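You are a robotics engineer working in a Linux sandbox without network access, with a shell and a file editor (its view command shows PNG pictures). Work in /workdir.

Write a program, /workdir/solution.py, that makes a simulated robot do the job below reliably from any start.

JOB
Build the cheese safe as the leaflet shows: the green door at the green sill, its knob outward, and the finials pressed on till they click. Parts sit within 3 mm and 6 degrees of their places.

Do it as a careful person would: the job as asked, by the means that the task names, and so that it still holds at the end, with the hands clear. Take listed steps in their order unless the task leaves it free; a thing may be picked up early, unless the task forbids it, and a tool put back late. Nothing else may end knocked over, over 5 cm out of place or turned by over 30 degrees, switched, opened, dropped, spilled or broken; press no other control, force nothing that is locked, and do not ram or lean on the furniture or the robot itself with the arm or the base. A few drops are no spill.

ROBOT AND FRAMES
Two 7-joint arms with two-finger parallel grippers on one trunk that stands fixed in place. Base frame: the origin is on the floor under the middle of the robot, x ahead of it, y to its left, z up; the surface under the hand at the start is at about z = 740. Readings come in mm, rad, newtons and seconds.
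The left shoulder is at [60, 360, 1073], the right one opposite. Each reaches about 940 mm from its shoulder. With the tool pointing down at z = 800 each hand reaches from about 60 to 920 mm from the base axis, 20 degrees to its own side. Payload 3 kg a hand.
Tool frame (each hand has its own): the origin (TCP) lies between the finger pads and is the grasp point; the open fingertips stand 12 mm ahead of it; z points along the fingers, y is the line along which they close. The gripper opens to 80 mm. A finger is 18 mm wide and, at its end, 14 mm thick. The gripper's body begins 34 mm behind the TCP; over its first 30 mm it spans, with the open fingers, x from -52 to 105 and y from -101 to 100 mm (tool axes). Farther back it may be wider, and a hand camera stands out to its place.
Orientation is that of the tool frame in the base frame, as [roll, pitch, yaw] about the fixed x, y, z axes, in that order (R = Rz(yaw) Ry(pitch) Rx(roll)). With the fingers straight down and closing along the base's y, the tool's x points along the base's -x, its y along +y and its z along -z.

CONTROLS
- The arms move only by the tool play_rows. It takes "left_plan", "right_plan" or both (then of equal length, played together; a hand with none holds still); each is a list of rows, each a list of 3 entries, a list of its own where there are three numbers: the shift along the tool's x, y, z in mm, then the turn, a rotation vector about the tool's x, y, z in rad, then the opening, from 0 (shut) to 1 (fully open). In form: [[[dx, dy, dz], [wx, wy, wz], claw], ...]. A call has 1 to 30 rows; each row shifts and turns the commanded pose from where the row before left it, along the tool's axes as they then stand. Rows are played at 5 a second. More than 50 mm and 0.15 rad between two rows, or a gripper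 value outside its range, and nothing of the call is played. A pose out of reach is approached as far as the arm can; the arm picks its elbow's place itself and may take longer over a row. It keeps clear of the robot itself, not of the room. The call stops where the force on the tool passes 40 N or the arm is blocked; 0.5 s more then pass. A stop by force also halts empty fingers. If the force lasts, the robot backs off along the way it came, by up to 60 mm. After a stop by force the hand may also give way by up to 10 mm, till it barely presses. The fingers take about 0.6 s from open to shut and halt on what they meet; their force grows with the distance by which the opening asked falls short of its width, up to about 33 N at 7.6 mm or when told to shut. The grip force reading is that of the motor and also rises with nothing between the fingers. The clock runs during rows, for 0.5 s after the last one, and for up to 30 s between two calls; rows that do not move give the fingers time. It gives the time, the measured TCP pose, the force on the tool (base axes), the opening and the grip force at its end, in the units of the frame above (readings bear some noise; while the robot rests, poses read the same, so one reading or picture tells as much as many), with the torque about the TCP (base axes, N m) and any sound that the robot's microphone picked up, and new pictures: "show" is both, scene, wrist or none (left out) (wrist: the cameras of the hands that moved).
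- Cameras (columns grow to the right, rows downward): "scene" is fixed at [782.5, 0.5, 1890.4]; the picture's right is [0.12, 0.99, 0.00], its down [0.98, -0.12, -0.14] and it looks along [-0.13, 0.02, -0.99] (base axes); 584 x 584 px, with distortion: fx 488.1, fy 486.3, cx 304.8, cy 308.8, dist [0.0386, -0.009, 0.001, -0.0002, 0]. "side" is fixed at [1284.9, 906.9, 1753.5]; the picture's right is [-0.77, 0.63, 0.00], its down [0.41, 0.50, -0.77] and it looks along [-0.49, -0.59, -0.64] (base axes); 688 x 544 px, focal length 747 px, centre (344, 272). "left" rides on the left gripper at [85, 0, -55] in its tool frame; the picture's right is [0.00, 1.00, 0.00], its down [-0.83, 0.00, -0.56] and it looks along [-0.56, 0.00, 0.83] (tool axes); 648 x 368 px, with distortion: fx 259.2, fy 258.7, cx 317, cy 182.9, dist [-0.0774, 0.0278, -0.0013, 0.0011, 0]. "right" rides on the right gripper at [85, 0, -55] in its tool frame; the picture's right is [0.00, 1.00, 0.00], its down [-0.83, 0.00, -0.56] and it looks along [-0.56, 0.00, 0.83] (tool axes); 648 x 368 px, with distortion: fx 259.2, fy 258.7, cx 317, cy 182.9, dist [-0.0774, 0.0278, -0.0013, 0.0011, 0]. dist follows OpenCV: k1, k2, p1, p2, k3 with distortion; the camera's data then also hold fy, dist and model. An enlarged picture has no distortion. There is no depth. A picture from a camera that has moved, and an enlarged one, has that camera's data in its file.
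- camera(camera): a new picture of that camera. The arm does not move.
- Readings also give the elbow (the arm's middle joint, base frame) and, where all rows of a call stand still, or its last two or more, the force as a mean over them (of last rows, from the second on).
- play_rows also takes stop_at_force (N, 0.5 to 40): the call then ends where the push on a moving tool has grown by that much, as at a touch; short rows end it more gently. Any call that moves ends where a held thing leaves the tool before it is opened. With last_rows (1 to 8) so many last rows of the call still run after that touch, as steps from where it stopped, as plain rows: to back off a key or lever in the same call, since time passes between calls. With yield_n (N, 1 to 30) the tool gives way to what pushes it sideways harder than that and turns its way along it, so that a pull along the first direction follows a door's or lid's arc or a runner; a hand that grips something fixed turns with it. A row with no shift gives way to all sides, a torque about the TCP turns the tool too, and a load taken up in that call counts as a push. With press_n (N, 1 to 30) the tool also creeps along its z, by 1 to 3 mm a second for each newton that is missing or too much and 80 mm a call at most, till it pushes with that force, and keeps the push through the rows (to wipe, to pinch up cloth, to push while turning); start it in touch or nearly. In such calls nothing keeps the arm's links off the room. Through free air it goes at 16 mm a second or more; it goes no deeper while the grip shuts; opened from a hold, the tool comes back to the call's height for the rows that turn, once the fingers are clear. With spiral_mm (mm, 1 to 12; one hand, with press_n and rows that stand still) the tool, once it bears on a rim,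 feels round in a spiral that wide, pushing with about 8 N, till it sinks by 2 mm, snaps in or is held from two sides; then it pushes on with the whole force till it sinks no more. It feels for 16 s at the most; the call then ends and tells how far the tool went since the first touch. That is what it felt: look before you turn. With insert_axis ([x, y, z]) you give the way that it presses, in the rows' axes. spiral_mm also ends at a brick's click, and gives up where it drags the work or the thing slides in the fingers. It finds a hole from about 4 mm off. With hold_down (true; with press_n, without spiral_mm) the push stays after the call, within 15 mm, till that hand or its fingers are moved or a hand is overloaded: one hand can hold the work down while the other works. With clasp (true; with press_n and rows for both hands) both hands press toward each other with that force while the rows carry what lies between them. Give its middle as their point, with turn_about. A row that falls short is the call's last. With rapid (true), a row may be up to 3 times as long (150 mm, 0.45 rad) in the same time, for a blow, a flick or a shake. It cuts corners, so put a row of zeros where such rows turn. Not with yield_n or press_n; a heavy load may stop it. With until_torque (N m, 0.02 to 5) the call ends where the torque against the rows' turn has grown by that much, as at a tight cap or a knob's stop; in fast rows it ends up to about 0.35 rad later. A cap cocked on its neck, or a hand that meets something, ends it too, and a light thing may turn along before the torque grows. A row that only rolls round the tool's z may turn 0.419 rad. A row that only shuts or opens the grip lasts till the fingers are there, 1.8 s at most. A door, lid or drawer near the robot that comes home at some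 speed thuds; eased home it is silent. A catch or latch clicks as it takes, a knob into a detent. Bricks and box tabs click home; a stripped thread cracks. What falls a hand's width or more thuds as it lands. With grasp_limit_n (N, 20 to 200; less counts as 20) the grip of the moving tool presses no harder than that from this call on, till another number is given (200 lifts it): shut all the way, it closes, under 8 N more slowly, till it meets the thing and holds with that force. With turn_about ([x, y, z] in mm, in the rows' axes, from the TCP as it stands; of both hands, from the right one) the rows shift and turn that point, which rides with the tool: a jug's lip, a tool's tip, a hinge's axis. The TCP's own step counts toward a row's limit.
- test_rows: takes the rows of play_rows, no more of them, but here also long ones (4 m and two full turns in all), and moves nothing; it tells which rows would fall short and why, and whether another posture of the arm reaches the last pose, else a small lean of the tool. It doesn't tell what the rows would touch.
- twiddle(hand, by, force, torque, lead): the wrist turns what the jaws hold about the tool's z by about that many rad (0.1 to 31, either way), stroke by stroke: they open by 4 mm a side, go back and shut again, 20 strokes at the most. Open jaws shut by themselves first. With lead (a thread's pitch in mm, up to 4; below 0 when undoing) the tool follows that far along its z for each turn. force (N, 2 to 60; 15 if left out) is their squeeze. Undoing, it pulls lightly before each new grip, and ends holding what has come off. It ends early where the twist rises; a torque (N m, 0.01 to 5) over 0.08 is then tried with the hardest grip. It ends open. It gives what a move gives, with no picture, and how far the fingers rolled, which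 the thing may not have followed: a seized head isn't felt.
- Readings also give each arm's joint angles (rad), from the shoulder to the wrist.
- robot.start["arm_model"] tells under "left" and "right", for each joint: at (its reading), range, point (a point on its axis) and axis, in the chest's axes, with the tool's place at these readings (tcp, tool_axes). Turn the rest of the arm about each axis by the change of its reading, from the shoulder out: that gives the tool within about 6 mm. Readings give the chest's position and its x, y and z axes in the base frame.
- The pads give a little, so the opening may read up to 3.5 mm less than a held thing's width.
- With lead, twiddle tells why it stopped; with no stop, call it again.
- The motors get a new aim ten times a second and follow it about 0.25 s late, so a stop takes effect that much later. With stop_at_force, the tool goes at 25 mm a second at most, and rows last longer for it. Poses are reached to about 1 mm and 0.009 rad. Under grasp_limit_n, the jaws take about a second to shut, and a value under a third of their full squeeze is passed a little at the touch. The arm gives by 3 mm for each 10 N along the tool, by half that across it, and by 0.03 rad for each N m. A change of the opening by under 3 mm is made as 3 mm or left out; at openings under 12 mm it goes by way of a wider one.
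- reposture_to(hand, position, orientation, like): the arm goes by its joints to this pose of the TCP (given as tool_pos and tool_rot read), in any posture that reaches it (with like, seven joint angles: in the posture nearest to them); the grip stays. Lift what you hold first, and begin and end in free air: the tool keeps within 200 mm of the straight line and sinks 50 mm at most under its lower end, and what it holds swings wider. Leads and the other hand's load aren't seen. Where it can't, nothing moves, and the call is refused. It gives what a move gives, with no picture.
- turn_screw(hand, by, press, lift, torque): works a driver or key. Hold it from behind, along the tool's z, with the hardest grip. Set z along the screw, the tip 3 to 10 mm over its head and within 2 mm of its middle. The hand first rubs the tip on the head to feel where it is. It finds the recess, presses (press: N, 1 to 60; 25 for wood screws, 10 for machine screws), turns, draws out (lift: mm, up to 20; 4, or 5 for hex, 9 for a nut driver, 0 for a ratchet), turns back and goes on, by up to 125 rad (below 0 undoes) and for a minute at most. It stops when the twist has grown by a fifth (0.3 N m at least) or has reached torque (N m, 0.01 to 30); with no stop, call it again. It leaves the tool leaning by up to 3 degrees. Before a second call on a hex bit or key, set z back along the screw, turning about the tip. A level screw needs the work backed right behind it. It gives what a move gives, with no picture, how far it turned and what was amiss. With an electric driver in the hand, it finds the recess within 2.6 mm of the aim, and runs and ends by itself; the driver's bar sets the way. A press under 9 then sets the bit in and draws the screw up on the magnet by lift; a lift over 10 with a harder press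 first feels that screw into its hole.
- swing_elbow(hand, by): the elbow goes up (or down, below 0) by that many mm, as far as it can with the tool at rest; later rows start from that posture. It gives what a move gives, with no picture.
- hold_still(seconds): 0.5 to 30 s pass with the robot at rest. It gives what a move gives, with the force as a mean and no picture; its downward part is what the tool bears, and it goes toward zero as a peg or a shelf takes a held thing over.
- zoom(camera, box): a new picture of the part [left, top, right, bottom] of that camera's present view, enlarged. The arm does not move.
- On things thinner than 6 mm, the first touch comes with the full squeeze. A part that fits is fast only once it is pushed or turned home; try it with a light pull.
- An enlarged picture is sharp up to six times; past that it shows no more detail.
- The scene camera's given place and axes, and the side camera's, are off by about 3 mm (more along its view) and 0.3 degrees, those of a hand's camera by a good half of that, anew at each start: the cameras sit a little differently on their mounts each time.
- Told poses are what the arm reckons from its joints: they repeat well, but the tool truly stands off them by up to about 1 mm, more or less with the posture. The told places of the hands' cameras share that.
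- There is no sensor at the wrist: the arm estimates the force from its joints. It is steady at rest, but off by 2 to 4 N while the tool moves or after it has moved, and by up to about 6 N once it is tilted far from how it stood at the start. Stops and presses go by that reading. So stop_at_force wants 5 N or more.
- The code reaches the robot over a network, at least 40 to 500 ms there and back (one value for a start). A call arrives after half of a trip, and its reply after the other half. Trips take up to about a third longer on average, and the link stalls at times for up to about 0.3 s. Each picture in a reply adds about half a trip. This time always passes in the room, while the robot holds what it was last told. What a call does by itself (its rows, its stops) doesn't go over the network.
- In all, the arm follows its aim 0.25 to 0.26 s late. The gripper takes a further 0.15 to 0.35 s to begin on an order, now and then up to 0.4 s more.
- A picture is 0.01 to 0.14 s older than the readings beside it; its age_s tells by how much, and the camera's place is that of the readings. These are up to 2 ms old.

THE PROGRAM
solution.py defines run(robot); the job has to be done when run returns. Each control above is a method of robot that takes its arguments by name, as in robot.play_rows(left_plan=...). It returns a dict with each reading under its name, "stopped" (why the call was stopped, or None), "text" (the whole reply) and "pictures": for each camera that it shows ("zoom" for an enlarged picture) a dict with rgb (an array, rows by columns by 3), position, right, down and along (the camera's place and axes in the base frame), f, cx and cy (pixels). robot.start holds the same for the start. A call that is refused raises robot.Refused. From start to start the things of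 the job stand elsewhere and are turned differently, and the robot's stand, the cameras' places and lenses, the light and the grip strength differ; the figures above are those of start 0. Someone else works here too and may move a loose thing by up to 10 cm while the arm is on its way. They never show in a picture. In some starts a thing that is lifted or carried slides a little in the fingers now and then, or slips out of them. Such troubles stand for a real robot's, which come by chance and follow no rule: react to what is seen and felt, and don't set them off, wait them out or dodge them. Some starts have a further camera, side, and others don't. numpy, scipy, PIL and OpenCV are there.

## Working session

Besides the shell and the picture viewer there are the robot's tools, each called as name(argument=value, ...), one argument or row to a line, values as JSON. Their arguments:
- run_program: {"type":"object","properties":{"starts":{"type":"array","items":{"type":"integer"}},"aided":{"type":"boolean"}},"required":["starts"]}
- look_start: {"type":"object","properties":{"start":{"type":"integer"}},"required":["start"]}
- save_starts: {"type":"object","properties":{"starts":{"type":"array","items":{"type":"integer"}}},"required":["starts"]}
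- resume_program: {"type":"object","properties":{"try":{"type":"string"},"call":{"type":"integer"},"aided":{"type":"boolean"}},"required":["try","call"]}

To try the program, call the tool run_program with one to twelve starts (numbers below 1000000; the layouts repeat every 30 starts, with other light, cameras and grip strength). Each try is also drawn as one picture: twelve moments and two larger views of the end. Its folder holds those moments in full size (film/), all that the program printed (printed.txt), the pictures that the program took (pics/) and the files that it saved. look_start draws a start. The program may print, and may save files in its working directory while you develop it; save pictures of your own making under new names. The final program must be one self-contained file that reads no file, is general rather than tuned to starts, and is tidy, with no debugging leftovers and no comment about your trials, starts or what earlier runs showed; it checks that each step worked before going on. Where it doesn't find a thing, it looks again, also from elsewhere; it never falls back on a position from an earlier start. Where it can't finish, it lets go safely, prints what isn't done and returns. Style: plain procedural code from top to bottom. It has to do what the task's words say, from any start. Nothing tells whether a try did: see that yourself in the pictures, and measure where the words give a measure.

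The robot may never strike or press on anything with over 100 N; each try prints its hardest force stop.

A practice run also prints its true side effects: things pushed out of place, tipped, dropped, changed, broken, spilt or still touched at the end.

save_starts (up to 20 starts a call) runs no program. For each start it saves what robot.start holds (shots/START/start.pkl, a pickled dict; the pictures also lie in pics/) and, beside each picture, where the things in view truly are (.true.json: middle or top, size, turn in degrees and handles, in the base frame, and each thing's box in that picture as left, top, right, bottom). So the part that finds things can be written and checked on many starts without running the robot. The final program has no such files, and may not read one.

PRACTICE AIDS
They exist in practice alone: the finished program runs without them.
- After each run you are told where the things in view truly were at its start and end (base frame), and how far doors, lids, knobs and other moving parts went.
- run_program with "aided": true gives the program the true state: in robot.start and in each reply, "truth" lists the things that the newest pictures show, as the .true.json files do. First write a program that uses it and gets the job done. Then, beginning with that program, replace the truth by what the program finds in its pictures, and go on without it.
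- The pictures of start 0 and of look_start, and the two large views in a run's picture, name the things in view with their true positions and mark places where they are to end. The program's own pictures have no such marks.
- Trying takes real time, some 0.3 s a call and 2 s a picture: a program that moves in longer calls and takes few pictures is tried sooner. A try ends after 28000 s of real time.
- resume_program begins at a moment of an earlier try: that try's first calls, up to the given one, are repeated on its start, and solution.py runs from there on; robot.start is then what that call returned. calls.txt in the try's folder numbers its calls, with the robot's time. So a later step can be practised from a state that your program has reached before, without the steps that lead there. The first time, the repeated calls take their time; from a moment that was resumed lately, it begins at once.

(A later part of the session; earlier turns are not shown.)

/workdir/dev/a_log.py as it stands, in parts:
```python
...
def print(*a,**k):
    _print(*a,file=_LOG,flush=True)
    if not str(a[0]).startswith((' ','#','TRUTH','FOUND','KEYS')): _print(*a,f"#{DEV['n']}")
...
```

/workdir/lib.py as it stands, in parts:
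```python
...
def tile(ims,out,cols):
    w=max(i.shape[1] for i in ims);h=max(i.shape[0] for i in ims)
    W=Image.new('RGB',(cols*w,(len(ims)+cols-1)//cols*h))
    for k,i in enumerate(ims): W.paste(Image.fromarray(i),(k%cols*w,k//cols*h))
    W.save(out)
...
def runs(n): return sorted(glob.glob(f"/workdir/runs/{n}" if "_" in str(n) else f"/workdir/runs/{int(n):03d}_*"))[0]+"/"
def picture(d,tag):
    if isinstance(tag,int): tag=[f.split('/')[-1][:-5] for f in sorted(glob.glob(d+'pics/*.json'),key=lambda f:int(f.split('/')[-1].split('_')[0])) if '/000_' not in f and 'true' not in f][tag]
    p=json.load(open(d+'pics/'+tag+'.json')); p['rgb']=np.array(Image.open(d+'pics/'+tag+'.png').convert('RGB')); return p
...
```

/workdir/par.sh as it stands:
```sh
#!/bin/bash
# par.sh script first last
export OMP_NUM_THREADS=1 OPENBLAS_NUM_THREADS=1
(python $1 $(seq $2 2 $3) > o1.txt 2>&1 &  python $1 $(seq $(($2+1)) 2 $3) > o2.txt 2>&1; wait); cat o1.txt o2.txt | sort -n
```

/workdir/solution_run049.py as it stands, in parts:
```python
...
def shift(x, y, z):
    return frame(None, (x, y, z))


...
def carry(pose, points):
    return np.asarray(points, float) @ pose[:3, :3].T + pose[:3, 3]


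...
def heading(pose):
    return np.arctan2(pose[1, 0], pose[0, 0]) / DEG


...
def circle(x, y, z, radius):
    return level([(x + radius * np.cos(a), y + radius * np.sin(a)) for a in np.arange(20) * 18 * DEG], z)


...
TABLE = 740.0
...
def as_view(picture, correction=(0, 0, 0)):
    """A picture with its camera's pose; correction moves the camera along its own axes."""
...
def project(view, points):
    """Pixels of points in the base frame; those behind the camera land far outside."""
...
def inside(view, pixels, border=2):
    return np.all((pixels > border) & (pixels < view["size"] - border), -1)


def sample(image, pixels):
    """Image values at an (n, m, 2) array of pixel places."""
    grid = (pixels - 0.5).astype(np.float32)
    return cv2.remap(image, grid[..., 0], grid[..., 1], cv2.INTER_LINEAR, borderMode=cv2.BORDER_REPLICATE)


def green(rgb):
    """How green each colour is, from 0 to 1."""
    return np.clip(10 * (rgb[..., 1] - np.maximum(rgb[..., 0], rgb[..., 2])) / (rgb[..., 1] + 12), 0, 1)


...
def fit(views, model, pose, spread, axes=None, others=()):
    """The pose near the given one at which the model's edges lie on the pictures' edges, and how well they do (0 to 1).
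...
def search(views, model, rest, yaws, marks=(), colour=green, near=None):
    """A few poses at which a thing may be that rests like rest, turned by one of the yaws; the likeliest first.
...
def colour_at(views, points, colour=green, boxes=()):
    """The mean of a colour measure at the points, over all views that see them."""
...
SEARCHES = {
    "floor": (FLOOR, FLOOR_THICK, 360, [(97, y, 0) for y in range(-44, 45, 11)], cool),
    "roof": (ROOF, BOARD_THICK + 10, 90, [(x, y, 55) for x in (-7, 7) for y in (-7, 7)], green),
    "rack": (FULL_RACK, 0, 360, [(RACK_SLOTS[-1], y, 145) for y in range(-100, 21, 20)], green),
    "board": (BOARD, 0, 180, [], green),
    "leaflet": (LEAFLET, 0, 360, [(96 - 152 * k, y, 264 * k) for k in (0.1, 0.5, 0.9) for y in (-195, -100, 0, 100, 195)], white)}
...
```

```bash
cd /workdir && cp solution.py solution_run049.py && ls runs/049_start64/pics | grep png | sort -n | head -16 | tr '\n' ' ' && sed -n '/^def search(/,/^def /p' src/c_search.py && sed -n '/^def colour_at(/,/^def /p;/^def green(/,/^def /p' src/*.py | head -34 && cat > t95.py <<'E'
from lib import *
import sys
d=runs('049_start64')
tags=[f.split('/')[-1][:-5] for f in sorted(glob.glob(d+'pics/*.json'),key=lambda f:int(f.split('/')[-1].split('_')[0])) if '/000_' not in f and 'true' not in f]
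ends=[k for k,t in enumerate(tags) if 'scene' in t][:9]; n=6 if any('side' in t for t in tags) else 5
model,height,turns,marks,colour=SEARCHES['rack']
for e in (ends[0],ends[1],ends[8]):
    views=[dict(as_view(picture(d,t)),hiders=[],hands=[]) for t in tags[e-4:e-4+n]]
    out=[]
    for g in list(search(views,model,shift(0,0,TABLE),range(0,turns,3),marks,colour,None))+[shift(570,-345,740)]:
        P,s=fit(views,model,g,(8,8,3,0,0,4)); out.append((P[:2,3].round().tolist(),round(heading(P)),round(s,2),round(float(colour_at(views,carry(P,marks),colour)),2)))
    print(tags[e-4],out)
E
python3 t95.py
```

```text
000_left.png 000_right.png 000_scene.png 000_side.png 001_zoom.png 002_zoom.png 006_left.png 008_left.png 012_right.png 015_right.png 017_scene.png 018_side.png 021_left.png 023_left.png 027_right.png 030_right.png def search(views, model, rest, yaws, marks=(), colour=green, near=None):
    """A few poses at which a thing may be that rests like rest, turned by one of the yaws; the likeliest first.
    marks are points on it that have the colour; near is a point and a radius."""
    edges = carry(rest, model["edges"])
    edges = edges[np.abs(edges[:, 0, 2] - edges[:, 1, 2]) < 1]
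    ways = edges[:, 1] - edges[:, 0]
    lengths = np.linalg.norm(ways, axis=1)
    places = np.linspace(0, lengths.sum(), 600, endpoint=False)
    which = np.searchsorted(np.cumsum(lengths), places, side="right")
    points = edges[which, 1] - unit(ways[which]) * (np.cumsum(lengths)[which] - places)[:, None]
    shown = np.flatnonzero(~hidden(9000 * UP, points + 2 * UP, [(pose, half + 1) for pose, half in placed(rest, model["boxes"])]))
    shown = shown[np.linspace(0, len(shown) - 1, 110).astype(int)]
    points, angles = points[shown], np.arctan2(ways[which[shown], 1], ways[which[shown], 0]) / DEG
    marks = carry(rest, np.reshape(marks, (-1, 3)))
    edge_planes = {z: np.pad(edge_maps(views, z), ((0, 0), (RIM, RIM), (RIM, RIM))) for z in set(np.rint(points[:, 2] / 2) * 2)}
    mark_planes = {z: np.pad(colour_map(views, z, colour), RIM) for z in set(marks[:, 2])}
    rows, columns = GRID.shape[:2]
    best, best_yaw = np.full((rows, columns), -np.inf), np.zeros((rows, columns))
    for yaw in yaws:
        layers = [edge_planes[np.rint(p[2] / 2) * 2][int(np.rint((a + yaw) / 15)) % 12] for p, a in zip(points, angles)]
        layers += [mark_planes[p[2]] for p in marks]
        cells = np.rint(carry(turn("z", yaw), np.vstack([points, marks]))[:, :2] / CELL).astype(int) + RIM
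        sums = np.zeros((2, rows, columns), np.float32)
        for k, (layer, (i, j)) in enumerate(zip(layers, cells)):
            sums[int(k >= len(points))] += layer[i:i + rows, j:j + columns]
        score = sums[0] / len(points) * (0.3 + sums[1] / len(marks) if len(marks) else 1)
        best_yaw[score > best] = yaw
        best = np.maximum(best, score)
    if near:
        best[np.linalg.norm(GRID - near[0][:2], axis=-1) > near[1]] = -np.inf
    return [shift(*GRID[cell], 0) @ turn("z", best_yaw[cell]) @ rest for cell in peaks_of(best, 4, 20)]


def colour_at(views, points, colour=green, boxes=()):
def green(rgb):
    """How green each colour is, from 0 to 1."""
    return np.clip(10 * (rgb[..., 1] - np.maximum(rgb[..., 0], rgb[..., 2])) / (rgb[..., 1] + 12), 0, 1)


def cool(rgb):
def colour_at(views, points, colour=green, boxes=()):
    """The mean of a colour measure at the points, over all views that see them."""
    values = [[]]
    for view in views:
        pixels = project(view, points)
        seen = inside(view, pixels) & ~hidden(view["pose"][:3, 3], points, list(boxes) + view.get("hiders", []))
        values.append(colour(sample(view["rgb"], pixels[None]))[0, seen])
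    values = np.concatenate(values)
    return values.mean() if len(values) else 0.0


def green_spot(views, z, boxes, greens, near=None):
006_left [([573.0, -345.0], 0, 0.3, 0.13), ([572.0, -304.0], -3, 0.16, 0.2), ([568.0, -371.0], 1, 0.19, 0.28), ([569.0, -281.0], 0, 0.15, 0.23), ([573.0, -345.0], 0, 0.3, 0.13)]
021_left [([565.0, -348.0], 0, 0.29, 0.23), ([569.0, -376.0], 0, 0.2, 0.36), ([570.0, -304.0], -2, 0.17, 0.21), ([571.0, -290.0], -2, 0.16, 0.19), ([565.0, -348.0], 0, 0.29, 0.23)]
122_left [([569.0, -343.0], 0, 0.32, 0.43), ([573.0, -325.0], 2, 0.22, 0.16), ([570.0, -377.0], -1, 0.19, 0.21), ([570.0, -282.0], 0, 0.17, 0.22), ([569.0, -343.0], 0, 0.32, 0.43)]
```

View /workdir/runs/049_start60/film/11_1919s.png

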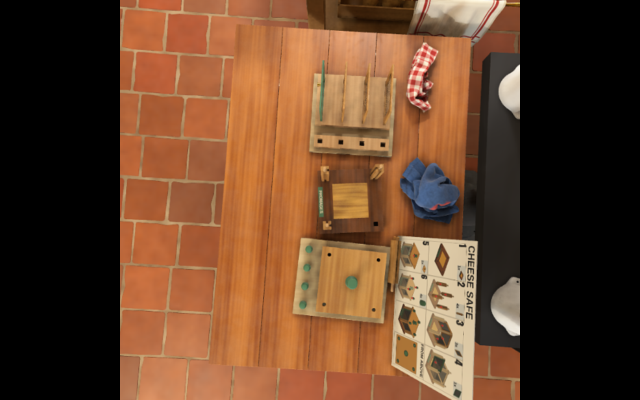

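```bash
cd /workdir && cat > t96.py <<'E'
from lib import *
import sys
for s in map(int,sys.argv[1:]):
    d=runs(f"{'044' if s<54 else '049'}_start{s}")
    tags=[f.split('/')[-1][:-5] for f in sorted(glob.glob(d+'pics/*.json'),key=lambda f:int(f.split('/')[-1].split('_')[0])) if '/000_' not in f and 'true' not in f]
    e=[k for k,t in enumerate(tags) if 'scene' in t][0]; n=6 if any('side' in t for t in tags) else 5
    views=[dict(as_view(picture(d,t)),hiders=[],hands=[]) for t in tags[e-4:e-4+n]]; o=f"{s} "
    for kind in ('rack','floor'):
        model,height,turns,marks,colour=SEARCHES[kind]; out=[]
        for g in search(views,model,shift(0,0,TABLE+height),range(0,turns,3),marks,colour,None):
            P,sp_=fit(views,model,g,(8,8,3,0,0,4))
            c0=colour_at(views,carry(P,marks),colour); c1=max(colour_at(views,carry(P@shift(x,0,0),marks),colour) for x in (-6,-3,0,3,6))
            out.append((sp_,c0,c1))
        out.sort(reverse=True); o+=kind[0]+' '+' '.join(f"{a*100:.0f}:{b*100:.0f}>{c*100:.0f}" for a,b,c in out[:2])+' | '
    print(o,flush=True)
E
timeout 560 ./par.sh t96.py 42 65
```

```text
42 r 35:83>83 24:76>76 | f 47:100>100 28:63>63 | 
43 r 34:69>77 24:56>60 | f 39:100>100 25:59>59 | 
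44 r 29:58>58 21:52>52 | f 41:99>99 24:57>57 | 
45 r 38:53>53 24:43>43 | f 40:100>100 25:51>51 | 
46 r 32:33>46 21:41>41 | f 33:94>100 20:57>57 | 
47 r 34:69>69 24:55>64 | f 35:83>99 23:46>54 | 
48 r 32:54>54 22:44>48 | f 42:89>89 22:51>51 | 
49 r 31:65>68 23:40>60 | f 38:100>100 22:56>56 | 
50 r 38:72>72 21:64>64 | f 45:93>93 22:55>55 | 
51 r 40:72>78 20:66>66 | f 54:100>100 29:56>56 | 
52 r 30:77>77 21:68>68 | f 33:97>97 21:50>50 | 
53 r 39:80>80 20:53>59 | f 45:95>95 28:55>55 | 
54 r 31:78>78 21:50>70 | f 40:100>100 24:54>54 | 
55 r 38:73>74 25:64>70 | f 34:83>100 25:44>54 | 
56 r 35:58>58 23:47>47 | f 40:100>100 27:56>57 | 
57 r 37:49>54 23:41>46 | f 46:100>100 24:67>68 | 
58 r 34:97>97 23:79>79 | f 40:100>100 22:56>56 | 
59 r 41:67>67 22:46>46 | f 44:100>100 27:56>56 | 
60 r 25:65>65 20:56>56 | f 32:100>100 20:57>57 | 
61 r 34:44>70 19:38>59 | f 40:100>100 24:63>63 | 
62 r 37:74>74 26:79>79 | f 45:96>98 24:44>46 | 
63 r 37:82>82 23:69>69 | f 37:100>100 22:55>55 | 
64 r 30:13>23 19:28>28 | f 32:100>100 24:61>62 | 
65 r 31:70>70 22:57>57 | f 32:98>99 23:49>49 | 
```

```bash
cd /workdir && sed -n '/^def as_view(/,/^def /p' src/*.py | head -22 && cat > t97.py <<'E'
from lib import *
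d=runs('049_start64')
tags=[f.split('/')[-1][:-5] for f in sorted(glob.glob(d+'pics/*.json'),key=lambda f:int(f.split('/')[-1].split('_')[0])) if '/000_' not in f and 'true' not in f]
e=[k for k,t in enumerate(tags) if 'scene' in t][0]; P=shift(570,-345,740); M=carry(P,SEARCHES['rack'][3]); ims=[]
for t in tags[e-4:e+2]:
    v=as_view(picture(d,t)); u=project(v,M); ok=inside(v,u)
    if ok.any():
        c=sample(v['rgb'],u[None])[0][ok]; print(t,ok.sum(),c.mean(0).round(),round(float(green(c).mean()),2),'mean',v['rgb'].mean((0,1)).round())
        m=u[ok].mean(0).astype(int); im=np.pad(np.clip(v['rgb'],0,255).astype(np.uint8),((60,60),(60,60),(0,0)))[m[1]:m[1]+120,m[0]:m[0]+120]
        im=cv2.resize(im,None,fx=2,fy=2)
        for p in u[ok]: cv2.circle(im,tuple(((p-m+60)*2).astype(int)),1,(255,0,255),-1)
        ims.append(im)
tile(ims,'pics/m64.png',len(ims))
E
python3 t97.py
```

```text
def as_view(picture, correction=(0, 0, 0)):
    """A picture with its camera's pose; correction moves the camera along its own axes."""
    axes = np.column_stack([picture["right"], picture["down"], picture["along"]])
    rgb = np.asarray(picture["rgb"])
    return {"pose": frame(Rotation.from_matrix(axes).as_matrix(), picture["position"]) @ shift(*correction),
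            "f": np.array([picture["f"], picture.get("fy", picture["f"])]), "c": np.array([picture["cx"], picture["cy"]]),
            "dist": picture.get("dist"), "size": np.array(rgb.shape[1::-1]),
            "rgb": cv2.GaussianBlur(rgb.astype(np.float32), (0, 0), 0.6)}


def project(view, points):
006_left 2 [200. 159. 113.] 0.0 mean [162. 111.  75.]
008_left 6 [122. 124.  94.] 0.21 mean [164. 116.  81.]
012_right 7 [131. 126.  81.] 0.03 mean [161. 116.  80.]
015_right 6 [109. 132.  94.] 1.0 mean [141.  98.  65.]
017_scene 7 [150. 141.  99.] 0.0 mean [150.  96.  58.]
018_side 7 [117. 104.  79.] 0.0 mean [156. 113.  81.]
```

View /workdir/pics/m64.png

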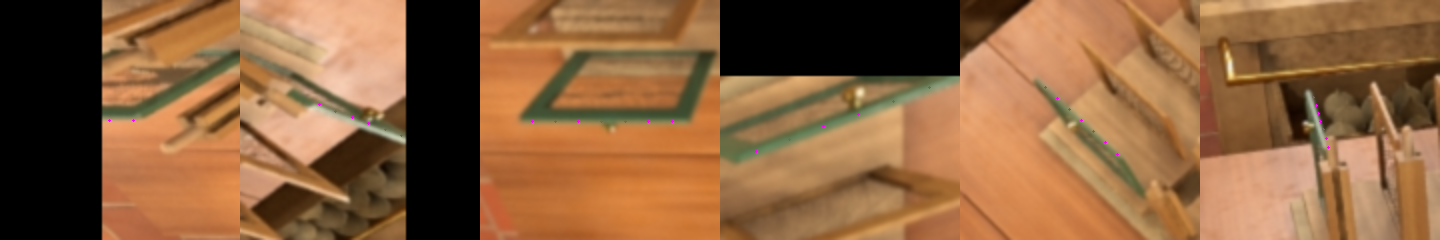

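```bash
cd /workdir && cmp solution.py solution_run049.py && echo same && wc -l solution.py && ls src dev && grep -n "colour_at" src/*.py
```

```text
same
2317 solution.py
dev:
a_log.py
c_diag.py
h_head.py
l_lower.py
o_posts.py
p_probe.py
q_case.py
r_resume.py
s_swing.py
t_trough.py
x_slip.py

src:
a_geometry.py
b_vision.py
c_search.py
d_arm.py
e_motion.py
f_find.py
g_job.py
src/c_search.py:77:def colour_at(views, points, colour=green, boxes=()):
src/f_find.py:107:        if support > 0.24 and (not marks or colour_at(views, carry(pose, marks), colour) > 0.35):
```

```bash
cd /workdir && cat src/f_find.py
```

```text
# ---------------------------------------------------------------- finding the things

PARTS = ([f"post {k}" for k in (1, 2, 3, 4)] + [f"panel {k}" for k in (1, 2, 3)] + ["door", "roof"]
         + [f"finial {k}" for k in (1, 2, 3, 4)])
FLAT = ("panel", "door")
ROOF_TOP = POST_HIGH + ROOF_THICK
# The places of the parts in the safe, and the turns that leave a part looking the same.
SEATS = {"post": [shift(x, y, 0) @ turn("z", 90 * k) for k, (x, y) in enumerate(CORNERS)],
         "panel": [turn("z", yaw) @ shift(PITCH, 0, 0) for yaw in (90, 180, 270)],
         "door": [shift(PITCH, 0, 0)],
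         "roof": [shift(0, 0, POST_HIGH)],
         "finial": [shift(x, y, ROOF_TOP) for x, y in CORNERS]}
TURNS = {"post": spins(360), "panel": spins(180), "door": spins(360), "roof": spins(90), "finial": spins(30)}
# How far a part may sit off in the fingers (tool axes, mm and degrees).
PLAY = {"post": (2.5, 1.5, 4, 1, 3, 1), "panel": (10, 1.5, 4, 1, 4, 1), "roof": (3, 2, 4, 2, 3.5, 4), "finial": (3, 2, 4, 2, 6, 2)}
# How each large thing is searched for: its shape, its height, its turns, and points on it of a known colour.
FULL_RACK = combined([(RACK, np.eye(4))] + [(model, shift(x, y, z)) for x in RACK_SLOTS
                                            for model, y, z in ((POST, 100, 26), (PANEL, -40, 12))])
SEARCHES = {
    "floor": (FLOOR, FLOOR_THICK, 360, [(97, y, 0) for y in range(-44, 45, 11)], cool),
    "roof": (ROOF, BOARD_THICK + 10, 90, [(x, y, 55) for x in (-7, 7) for y in (-7, 7)], green),
    "rack": (FULL_RACK, 0, 360, [(RACK_SLOTS[-1], y, 145) for y in range(-100, 21, 20)], green),
    "board": (BOARD, 0, 180, [], green),
    "leaflet": (LEAFLET, 0, 360, [(96 - 152 * k, y, 264 * k) for k in (0.1, 0.5, 0.9) for y in (-195, -100, 0, 100, 195)], white)}


def add_thing(name, pose, on=None):
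    THINGS[name] = {"kind": name.split()[0], "pose": pose, "on": on}


def named(*kinds):
    return [name for name, thing in THINGS.items() if thing["kind"] in kinds]


def built():
    return [name for name, thing in THINGS.items() if thing["on"] == "floor"]


def loose(*kinds):
    return [name for name in named(*kinds) if name not in built()]


def missing(*kinds):
    return [name for name in PARTS if name.split()[0] in kinds and name not in THINGS]


def upright(name):
    return lean(THINGS[name]["pose"]) < 8


def free_seats(kind):
    taken = [THINGS[name]["seat"] for name in named(kind) if name in built()]
    return [k for k in range(len(SEATS[kind])) if k not in taken]


def note_seat(name):
    """Counts a part as built if it sits in a free seat, and tells whether it does."""
    thing = THINGS[name]
    for k in free_seats(thing["kind"]):
        for pose in THINGS["floor"]["pose"] @ SEATS[thing["kind"]][k] @ TURNS[thing["kind"]]:
            mm, degrees = apart(pose, thing["pose"])
            if mm < 6 and degrees < 20 and lean(thing["pose"]) < 8:
                thing.update(pose=pose, on="floor", seat=k)
                return True
    return False


def boxes_but(*names):
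    """The boxes of all things that stand about, but these."""
    return [b for name, thing in THINGS.items() if name not in names + ("leaflet",) and thing["on"] not in HANDS
            for b in boxes_of(name)]


def laden(name):
    """The shape of a thing with all that it bears, and the boxes of the other things."""
    names = [other for other, thing in THINGS.items() if name in (other, thing["on"])]
    parts = [(SHAPES[THINGS[other]["kind"]], inverse(THINGS[name]["pose"]) @ THINGS[other]["pose"]) for other in names]
    return combined(parts), boxes_but(*names)


def ground(point, reach):
    """The corners of the room over the table round a point."""
    return corners_of([box(point[0] + np.array([-reach, reach]), point[1] + np.array([-reach, reach]), (TABLE, TABLE + 60))])


def survey(round_number):
    """Pictures of the whole table from both hands, which then stand aside, and from the fixed cameras."""
    views = []
    for hand in HANDS:
        park(other_hand(hand))
        STATE["opening"][hand] = OPEN
        for x, yaw in ((520, 0), (660, -160)):
            travel(hand, shift(x, SIDE[hand] * (200 + 90 * (round_number % 3)), HIGH + 110) @ turn("z", SIDE[hand] * yaw) @ DOWN)
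            views.append(look(hand))
        park(hand)
    return views + [look(camera) for camera in STATE["camera"] if camera not in HANDS]


def find(kind, views, near=None):
    """The pose of a large thing, or None."""
    model, height, turns, marks, colour = SEARCHES[kind]
    found = []
    for guess in search(views, model, shift(0, 0, TABLE + height), range(0, turns, 3), marks, colour, near):
        pose, support = fit(views, model, guess, (8, 8, 3, 0, 0, 4))
        if support > 0.24 and (not marks or colour_at(views, carry(pose, marks), colour) > 0.35):
            found.append((support, at_height(pose, TABLE + height)))
    return max(found, key=lambda f: f[0])[1] if found else None


def find_kit(views, patient):
    """Finds the floor, the rack with its parts, the roof on its board and the leaflet."""
    poses = {kind: find(kind, views) for kind in ("floor", "roof", "rack")}
    for kind, radius in (("board", 130), ("leaflet", 400)):
        poses[kind] = None if poses["roof"] is None else find(kind, views, (poses["roof"][:3, 3], radius))
    for kind, pose in poses.items():
        if pose is None and (kind != "leaflet" or patient):
            raise Trouble(f"the {kind} was not found")
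    if carry(inverse(poses["board"]), poses["roof"][:3, 3])[0] > 0:
        poses["board"] = poses["board"] @ turn("z", 180)
    for kind, pose in poses.items():
        if pose is not None:
            add_thing(kind, pose, "board" if kind == "roof" else None)
    for k, x in enumerate(RACK_SLOTS, 1):
        add_thing(f"post {k}", poses["rack"] @ shift(x, 100, 26), "rack")
        add_thing(f"panel {k}" if k < 4 else "door", poses["rack"] @ shift(x, -40, 12), "rack")


def refit(name, views, spread, axes=None, starts=None, least=0.28):
    """Puts right what is noted of a thing that should be about where it was, or at one of the starts."""
    if THINGS[name]["on"] in HANDS:
        views = [dict(view, hiders=view["hands"]) for view in views]
    model, others = laden(name)
    pose, support = best_fit(views, model, starts or [THINGS[name]["pose"]], spread, axes, others)
    if support < least:
        raise Trouble(f"the {name} is not where it was")
    set_pose(name, pose)


def refit_bearer(name, views):
    """Puts right where the floor or the rack stands on the table."""
    set_pose(name, at_height(THINGS[name]["pose"], TABLE + SEARCHES[name][1]))
    refit(name, views, (5, 5, 2, 0, 0, 2.5), least=0.22)


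def refit_held(name, views):
    """Finds how a held thing sits in the fingers; it may have slid down or tipped in them, and a panel may have swung."""
    thing, hand = THINGS[name], tool(THINGS[name]["on"])

    def starts(tips, slides, offsets=(0,)):
        return [raised(hand @ turn("y", tip) @ shift(offset, 0, 0) @ inverse(hand) @ thing["pose"], -slide)
                for offset in offsets for slide in slides for tip in tips]

    if thing["kind"] in FLAT:
        try:
            refit(name, views, PLAY["panel"], hand, starts((0, -7, 7), (0, 7)), 0.38)
        except Trouble:
            refit(name, views, PLAY["panel"], hand, starts(sorted(range(-49, 50, 7), key=abs), (0, 8), (0, -17, 17)))
    else:
        refit(name, views, PLAY[thing["kind"]], hand, starts((0, -7, 7), (0, 7, 14, 21, 28)))
    if thing["kind"] == "post":
        pose, support = fit([dict(view, hiders=view["hands"]) for view in views], POST_FOOT, thing["pose"], (0, 0, 0, 0, 2, 0),
                            hand)
        if support > 0.45:
            thing["pose"] = pose


def in_step(view, name):
    """The view with its camera shifted so that it shows the thing where that is noted."""
    model, others = laden(name)
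    pose, support = fit([view], model, THINGS[name]["pose"], (6, 6, 6, 0, 0, 0), None, others)
    return dict(view, pose=THINGS[name]["pose"] @ inverse(pose) @ view["pose"]) if support > 0.28 else view


def find_again(name, views):
    """Finds the floor, the rack or the board, with what it bears, anywhere near where it was."""
    pose, z = THINGS[name]["pose"], TABLE + SEARCHES[name][1]
    guesses = search(views, laden(name)[0], shift(0, 0, z), heading(pose) + np.arange(-42, 43, 3), near=(pose[:3, 3], 150))
    refit(name, views, (8, 8, 3, 0, 0, 4), None, [pose, *guesses], 0.22)
    set_pose(name, at_height(THINGS[name]["pose"], z))


def read_grooves(name, views):
    """Fits an upright post and finds which way its grooves face."""
    pose, others = THINGS[name]["pose"], boxes_but(name)
    fits = [[fit([view], POST, pose @ spin, (6, 6, 1, 0, 0, 3), None, others) for view in views] for spin in spins(90)]
    best = max(fits, key=lambda found: sum(agreement([view], POST, f[0], others) for view, f in zip(views, found)))
    pose, support = max(best, key=lambda f: f[1])
    if support < 0.28:
        lose(name)
        raise Trouble(f"the {name} is not where it was")
    THINGS[name].update(pose=pose, read=True)


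def top_under(points):
    """The height of the floor, the roof, the rack, the board or the table under each point."""
    tops = np.full(np.shape(points)[:-1], TABLE)
    for pose, half in [b for name in named("floor", "roof", "rack", "board") for b in boxes_of(name, "boxes")]:
        local = carry(inverse(pose), points)
        tops = np.where((np.abs(local[..., :2]) < half[:2]).all(-1) & (local[..., 2] > 0), np.maximum(tops, pose[2, 3] + half[2]),
                        tops)
    return tops


def at_rest(pose):
    """A post's pose with its height and lean put right, if it stands or lies on something level."""
    if lean(pose) < 3:
        return levelled(pose)
    middle = pose @ POST_MIDDLE
    z = top_under(carry(pose, [(0, 0, 10), (0, 0, 70), (0, 0, 130)])).max() + 12
    lying = along(middle[:3, 2] * [1, 1, 0], (middle[0, 3], middle[1, 3], z), UP) @ spins(90)
    nearest = min(lying, key=lambda flat: apart(flat, middle)[1])
    return nearest @ inverse(POST_MIDDLE) if abs(lean(pose) - 90) < 3 and max(apart(nearest, middle)) < 12 else pose


def inspect_post(name, earlier):
    """Finds from close by how a post stands or lies."""
    views = earlier + look_round(room_of(name, 20), 3)
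    pose, score = fit_post(views, THINGS[name]["pose"] @ POST_MIDDLE, boxes_but(name))
    if score < 60:
        lose(name)
    else:
        THINGS[name].update(pose=at_rest(pose), read=True)
        note_seat(name)


def find_posts(last):
    """Looks round the pose at which a post was lost for whatever is shaped like one, and for posts that it has knocked."""
    middle = (last @ POST_MIDDLE)[:3, 3] + (variety(3) - variety(3)) * 60
    views = look_round(ground(middle, 190), 3, stereo=True)
    views, surfaces = views[::3], [surface_seen(views[k:k + 3]) for k in (0, 3, 6)]
    for name in named("post"):
        pose, others = THINGS[name]["pose"], boxes_but(name)
        if np.linalg.norm((pose[:3, 3] - middle)[:2]) < 220:
            if agreement(views, POST, fit(views, POST, pose, (4, 4, 2, 0, 0, 3), None, others)[0], others) < 20:
                lose(name)
    names = missing("post")
    for name in names:
        bars = [last @ POST_MIDDLE, *islice(bars_in(views, surfaces, middle, obstacles_but()), 4)]
        pose, score = max((fit_post(views, bar, boxes_but()) for bar in bars), key=lambda found: found[1])
        if score < 30:
            break
        add_thing(name, pose)
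    for name in names:
        if name in THINGS:
            inspect_post(name, views)


def find_slab(name, overview):
    """Looks for a panel, the door or the roof where it was lost, in the rack, on the board and in the safe."""
    kind, last = name.split()[0], STATE["lost at"][name]
    places = [(THINGS["floor"]["pose"] @ SEATS[kind][k], None) for k in free_seats(kind)]
    if kind in FLAT:
        slots = [THINGS["rack"]["pose"] @ shift(x, -40, 12) for x in RACK_SLOTS]
        places += [(slot, "rack") for slot in slots if all(apart(slot, THINGS[other]["pose"])[0] > 30 for other in named(*FLAT))]
    elif find(kind, overview) is not None:
        places.append((find(kind, overview), "board"))
    for pose, bearer in sorted(places, key=lambda place: apart(place[0], last)[0]) + [(last, None)]:
        add_thing(name, pose, bearer)
        with suppress(Trouble):
            starts = [pose @ turn("y", tip) for tip in (0, -7, 7)] + [raised(pose, height) for height in (8, 16, 24)]
            refit(name, look_round(room_of(name, 20), 2), (6, 6, 4, 2, 3, 4), None, starts, 0.32)
            note_seat(name)
            return
    del THINGS[name]
    raise Trouble(f"the {name} was not found")


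def spot_finial(name, views):
    """Notes roughly where a finial is that is not known yet, if the views show one."""
    floor = THINGS["floor"]["pose"]
    greens = [b for other in named("door", "finial") for b in boxes_of(other)] + placed(floor, [box((89, 105), (-50, 50), (-1, 1))])
    greens = [(pose, half + 5) for pose, half in greens + placed(THINGS["roof"]["pose"], ROOF["bulk"][1:])]
    levels = [(0, None), (BOARD_THICK, None),
              (FLOOR_THICK + 6, None)] + [(FLOOR_THICK + ROOF_TOP, (floor[:3, 3], 135))] * ("roof" in built())
    score, spot = max((green_spot(views, TABLE + z + FINIAL_MIDDLE[2], obstacles_but(), greens, near) for z, near in levels),
                      key=lambda found: found[0])
    if score > 0.36:
        add_thing(name, shift(*(spot - FINIAL_MIDDLE)))


def find_finial(name, overview):
    """Looks for a finial all over the table, and from close by where it was lost or round the safe."""
    if name not in STATE["lost at"]:
        spot_finial(name, overview)
    if name not in THINGS:
        place = STATE["lost at"].get(name, THINGS["floor"]["pose"])[:3, 3]
        spot_finial(name, overview + look_round(ground(place, 200), 3))


def rest_finial(name):
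    """Puts right the height and the lean of a finial that stands or lies on something level."""
    pose = THINGS[name]["pose"]
    middle, axis = carry(pose, FINIAL_MIDDLE), pose[:3, 2]
    level_axis, height = (UP, FINIAL_MIDDLE[2]) if lean(pose) < 12 else (unit(axis * [1, 1, 0]), 12)
    z = top_under(middle) + height
    if axis @ level_axis > np.cos(12 * DEG) and abs(middle[2] - z) < 6:
        middle[2], axis = z, level_axis
    set_pose(name, along(axis, middle, -UP if axis[2] < 1 else (1, 0, 0)) @ shift(*-FINIAL_MIDDLE))


def inspect_finial(name):
    """Finds from two sides how a loose finial lies."""
    middle = carry(THINGS[name]["pose"], FINIAL_MIDDLE)
    pose = finial_in(look_round(middle + corners_of([box((-38, 38), (-38, 38), (-20, 20))]), 2), middle)
    if pose is None:
        lose(name)
        raise Trouble(f"the {name} is not where it was")
    set_pose(name, pose)
    rest_finial(name)
    note_seat(name)
```

```bash
cd /workdir && sed -n 1,135p src/c_search.py && cat t96.py && cat par.sh
```

```text
# ---------------------------------------------------------------- searching the table

CELL = 3.0
GRID = np.stack(np.meshgrid(np.arange(150, 1080, CELL), np.arange(-690, 690, CELL), indexing="ij"), -1)
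VOXEL = 4.0
RIM = 80              # cells of padding round the maps


def from_above(view, z):
    """The picture laid out on the level plane at z, and where it covers that plane."""
    pixels = project(view, np.dstack([GRID, np.full(GRID.shape[:2], z)]))
    return sample(view["rgb"], pixels), inside(view, pixels, 3)


def edge_maps(views, z):
    """For twelve directions: how well the views show an edge that runs that way, in the plane at z."""
    maps = np.zeros((12,) + GRID.shape[:2], np.float32)
    for view in views:
        rgb, seen = from_above(view, z)
        scale = (np.linalg.norm(rgb, axis=-1, keepdims=True) + 50) * 4
        gx, gy = (cv2.Sobel(rgb, cv2.CV_32F, dx, dy) / scale for dx, dy in ((0, 1), (1, 0)))
        xx, xy, yy = (gx * gx).sum(-1), (gx * gy).sum(-1), (gy * gy).sum(-1)
        for k in range(12):
            across = ((yy - xx) * np.cos(k * 30 * DEG) - 2 * xy * np.sin(k * 30 * DEG)) / (xx + yy + 0.07 ** 2)
            across = (np.maximum(across, 0) ** 2 * seen).astype(np.float32)
            maps[k] += across - cv2.blur(across, (11, 11))
    return maps / len(views)


def colour_map(views, z, colour):
    return np.mean([colour(rgb) * seen for rgb, seen in (from_above(view, z) for view in views)], 0).astype(np.float32)


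def peaks_of(score, count, spacing):
    score, cells = score.copy(), []
    for _ in range(count):
        cells.append(np.unravel_index(score.argmax(), score.shape))
        score[np.linalg.norm(GRID - GRID[cells[-1]], axis=-1) < spacing] = -np.inf
    return cells


def search(views, model, rest, yaws, marks=(), colour=green, near=None):
    """A few poses at which a thing may be that rests like rest, turned by one of the yaws; the likeliest first.
    marks are points on it that have the colour; near is a point and a radius."""
    edges = carry(rest, model["edges"])
    edges = edges[np.abs(edges[:, 0, 2] - edges[:, 1, 2]) < 1]
    ways = edges[:, 1] - edges[:, 0]
    lengths = np.linalg.norm(ways, axis=1)
    places = np.linspace(0, lengths.sum(), 600, endpoint=False)
    which = np.searchsorted(np.cumsum(lengths), places, side="right")
    points = edges[which, 1] - unit(ways[which]) * (np.cumsum(lengths)[which] - places)[:, None]
    shown = np.flatnonzero(~hidden(9000 * UP, points + 2 * UP, [(pose, half + 1) for pose, half in placed(rest, model["boxes"])]))
    shown = shown[np.linspace(0, len(shown) - 1, 110).astype(int)]
    points, angles = points[shown], np.arctan2(ways[which[shown], 1], ways[which[shown], 0]) / DEG
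    marks = carry(rest, np.reshape(marks, (-1, 3)))
    edge_planes = {z: np.pad(edge_maps(views, z), ((0, 0), (RIM, RIM), (RIM, RIM))) for z in set(np.rint(points[:, 2] / 2) * 2)}
    mark_planes = {z: np.pad(colour_map(views, z, colour), RIM) for z in set(marks[:, 2])}
    rows, columns = GRID.shape[:2]
    best, best_yaw = np.full((rows, columns), -np.inf), np.zeros((rows, columns))
    for yaw in yaws:
        layers = [edge_planes[np.rint(p[2] / 2) * 2][int(np.rint((a + yaw) / 15)) % 12] for p, a in zip(points, angles)]
        layers += [mark_planes[p[2]] for p in marks]
        cells = np.rint(carry(turn("z", yaw), np.vstack([points, marks]))[:, :2] / CELL).astype(int) + RIM
        sums = np.zeros((2, rows, columns), np.float32)
        for k, (layer, (i, j)) in enumerate(zip(layers, cells)):
            sums[int(k >= len(points))] += layer[i:i + rows, j:j + columns]
        score = sums[0] / len(points) * (0.3 + sums[1] / len(marks) if len(marks) else 1)
        best_yaw[score > best] = yaw
        best = np.maximum(best, score)
    if near:
        best[np.linalg.norm(GRID - near[0][:2], axis=-1) > near[1]] = -np.inf
    return [shift(*GRID[cell], 0) @ turn("z", best_yaw[cell]) @ rest for cell in peaks_of(best, 4, 20)]


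def colour_at(views, points, colour=green, boxes=()):
    """The mean of a colour measure at the points, over all views that see them."""
    values = [[]]
    for view in views:
        pixels = project(view, points)
        seen = inside(view, pixels) & ~hidden(view["pose"][:3, 3], points, list(boxes) + view.get("hiders", []))
        values.append(colour(sample(view["rgb"], pixels[None]))[0, seen])
    values = np.concatenate(values)
    return values.mean() if len(values) else 0.0


def green_spot(views, z, boxes, greens, near=None):
    """How clear the best finial-sized green spot in the plane at z is, and its middle.
    boxes may hide it; greens, the boxes of known green things, may also show behind it."""
    points = np.dstack([GRID, np.full(GRID.shape[:2], z)])
    values, seen = zip(*((green(rgb) * seen, seen) for rgb, seen in (from_above(view, z) for view in views)))
    cells = np.nonzero(cv2.dilate(np.max(values, 0), np.ones((3, 3))) > 0.3)
    for view, sees in zip(views, seen):
        eye = view["pose"][:3, 3]
        behind = eye + (points[cells] - eye) * (eye[2] - TABLE) / (eye[2] - z)
        sees[cells] &= ~hidden(eye, points[cells], boxes + view["hiders"]) & ~hidden(eye, behind, greens)
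    value = np.sum(values, 0, where=seen) / np.maximum(np.sum(seen, 0), 1.8)
    score = cv2.GaussianBlur(value, (0, 0), 2) - cv2.GaussianBlur(value, (0, 0), 8)
    if near:
        score[np.linalg.norm(GRID - near[0][:2], axis=-1) > near[1]] = 0
    return score.max(), points[np.unravel_index(score.argmax(), score.shape)]


def green_patch(view, point):
    """The green patch of the picture that lies nearest to the point, as a mask, or None.
    Patches that touch are parted where they are narrow."""
    mask = cv2.morphologyEx((green(cv2.GaussianBlur(view["rgb"], (0, 0), 1.2)) > 0.3).astype(np.uint8), cv2.MORPH_CLOSE,
                            np.ones((7, 7)))
    scale = view["f"][0] / np.linalg.norm(point - view["pose"][:3, 3])
    _, wholes = cv2.connectedComponents(mask)
    narrow = (distance_transform_edt(binary_fill_holes(mask)) < 7.5 * scale).astype(np.uint8)
    _, parts = cv2.distanceTransformWithLabels(narrow, cv2.DIST_L2, 5)
    labels = np.where(np.isin(wholes, wholes[narrow == 0]), -parts, wholes) * mask
    patches = [labels == k for k, area in zip(*np.unique(labels, return_counts=True)) if k and 200 < area / scale ** 2 < 2200]
    return min(patches, key=lambda patch: np.linalg.norm(np.argwhere(patch).mean(0)[::-1] - project(view, point)), default=None)


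def finial_overlap(view, mask, pose):
    """How well a finial at this pose would cover the mask, from 0 to 1."""
    rims = project(view, carry(pose, FINIAL_RIMS)) / 4
    drawn = np.zeros(mask.shape, np.uint8)
    for k in range(len(rims) - 1):
        cv2.fillConvexPoly(drawn, cv2.convexHull((rims[k:k + 2].reshape(-1, 2) * 16 - 8).astype(np.int32)), 1, shift=4)
    return (drawn & mask).sum() / max((drawn | mask).sum(), 1)


def finial_in(views, point):
    """The pose of the finial that the views show near the point, however it lies, or None.
    The cameras are shifted so that their lines of sight to it meet."""
    masks = [green_patch(view, point) for view in views]
    if any(mask is None for mask in masks):
        return None
    lines = [sight_line(view, np.argwhere(mask).mean(0)[::-1] + 0.5) for view, mask in zip(views, masks)]
    across = [np.eye(3) - np.outer(line, line) for line in lines]
from lib import *
import sys
for s in map(int,sys.argv[1:]):
    d=runs(f"{'044' if s<54 else '049'}_start{s}")
    tags=[f.split('/')[-1][:-5] for f in sorted(glob.glob(d+'pics/*.json'),key=lambda f:int(f.split('/')[-1].split('_')[0])) if '/000_' not in f and 'true' not in f]
    e=[k for k,t in enumerate(tags) if 'scene' in t][0]; n=6 if any('side' in t for t in tags) else 5
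    views=[dict(as_view(picture(d,t)),hiders=[],hands=[]) for t in tags[e-4:e-4+n]]; o=f"{s} "
    for kind in ('rack','floor'):
        model,height,turns,marks,colour=SEARCHES[kind]; out=[]
        for g in search(views,model,shift(0,0,TABLE+height),range(0,turns,3),marks,colour,None):
            P,sp_=fit(views,model,g,(8,8,3,0,0,4))
            c0=colour_at(views,carry(P,marks),colour); c1=max(colour_at(views,carry(P@shift(x,0,0),marks),colour) for x in (-6,-3,0,3,6))
            out.append((sp_,c0,c1))
        out.sort(reverse=True); o+=kind[0]+' '+' '.join(f"{a*100:.0f}:{b*100:.0f}>{c*100:.0f}" for a,b,c in out[:2])+' | '
    print(o,flush=True)
#!/bin/bash
# par.sh script first last
export OMP_NUM_THREADS=1 OPENBLAS_NUM_THREADS=1
(python $1 $(seq $2 2 $3) > o1.txt 2>&1 &  python $1 $(seq $(($2+1)) 2 $3) > o2.txt 2>&1; wait); cat o1.txt o2.txt | sort -n
```

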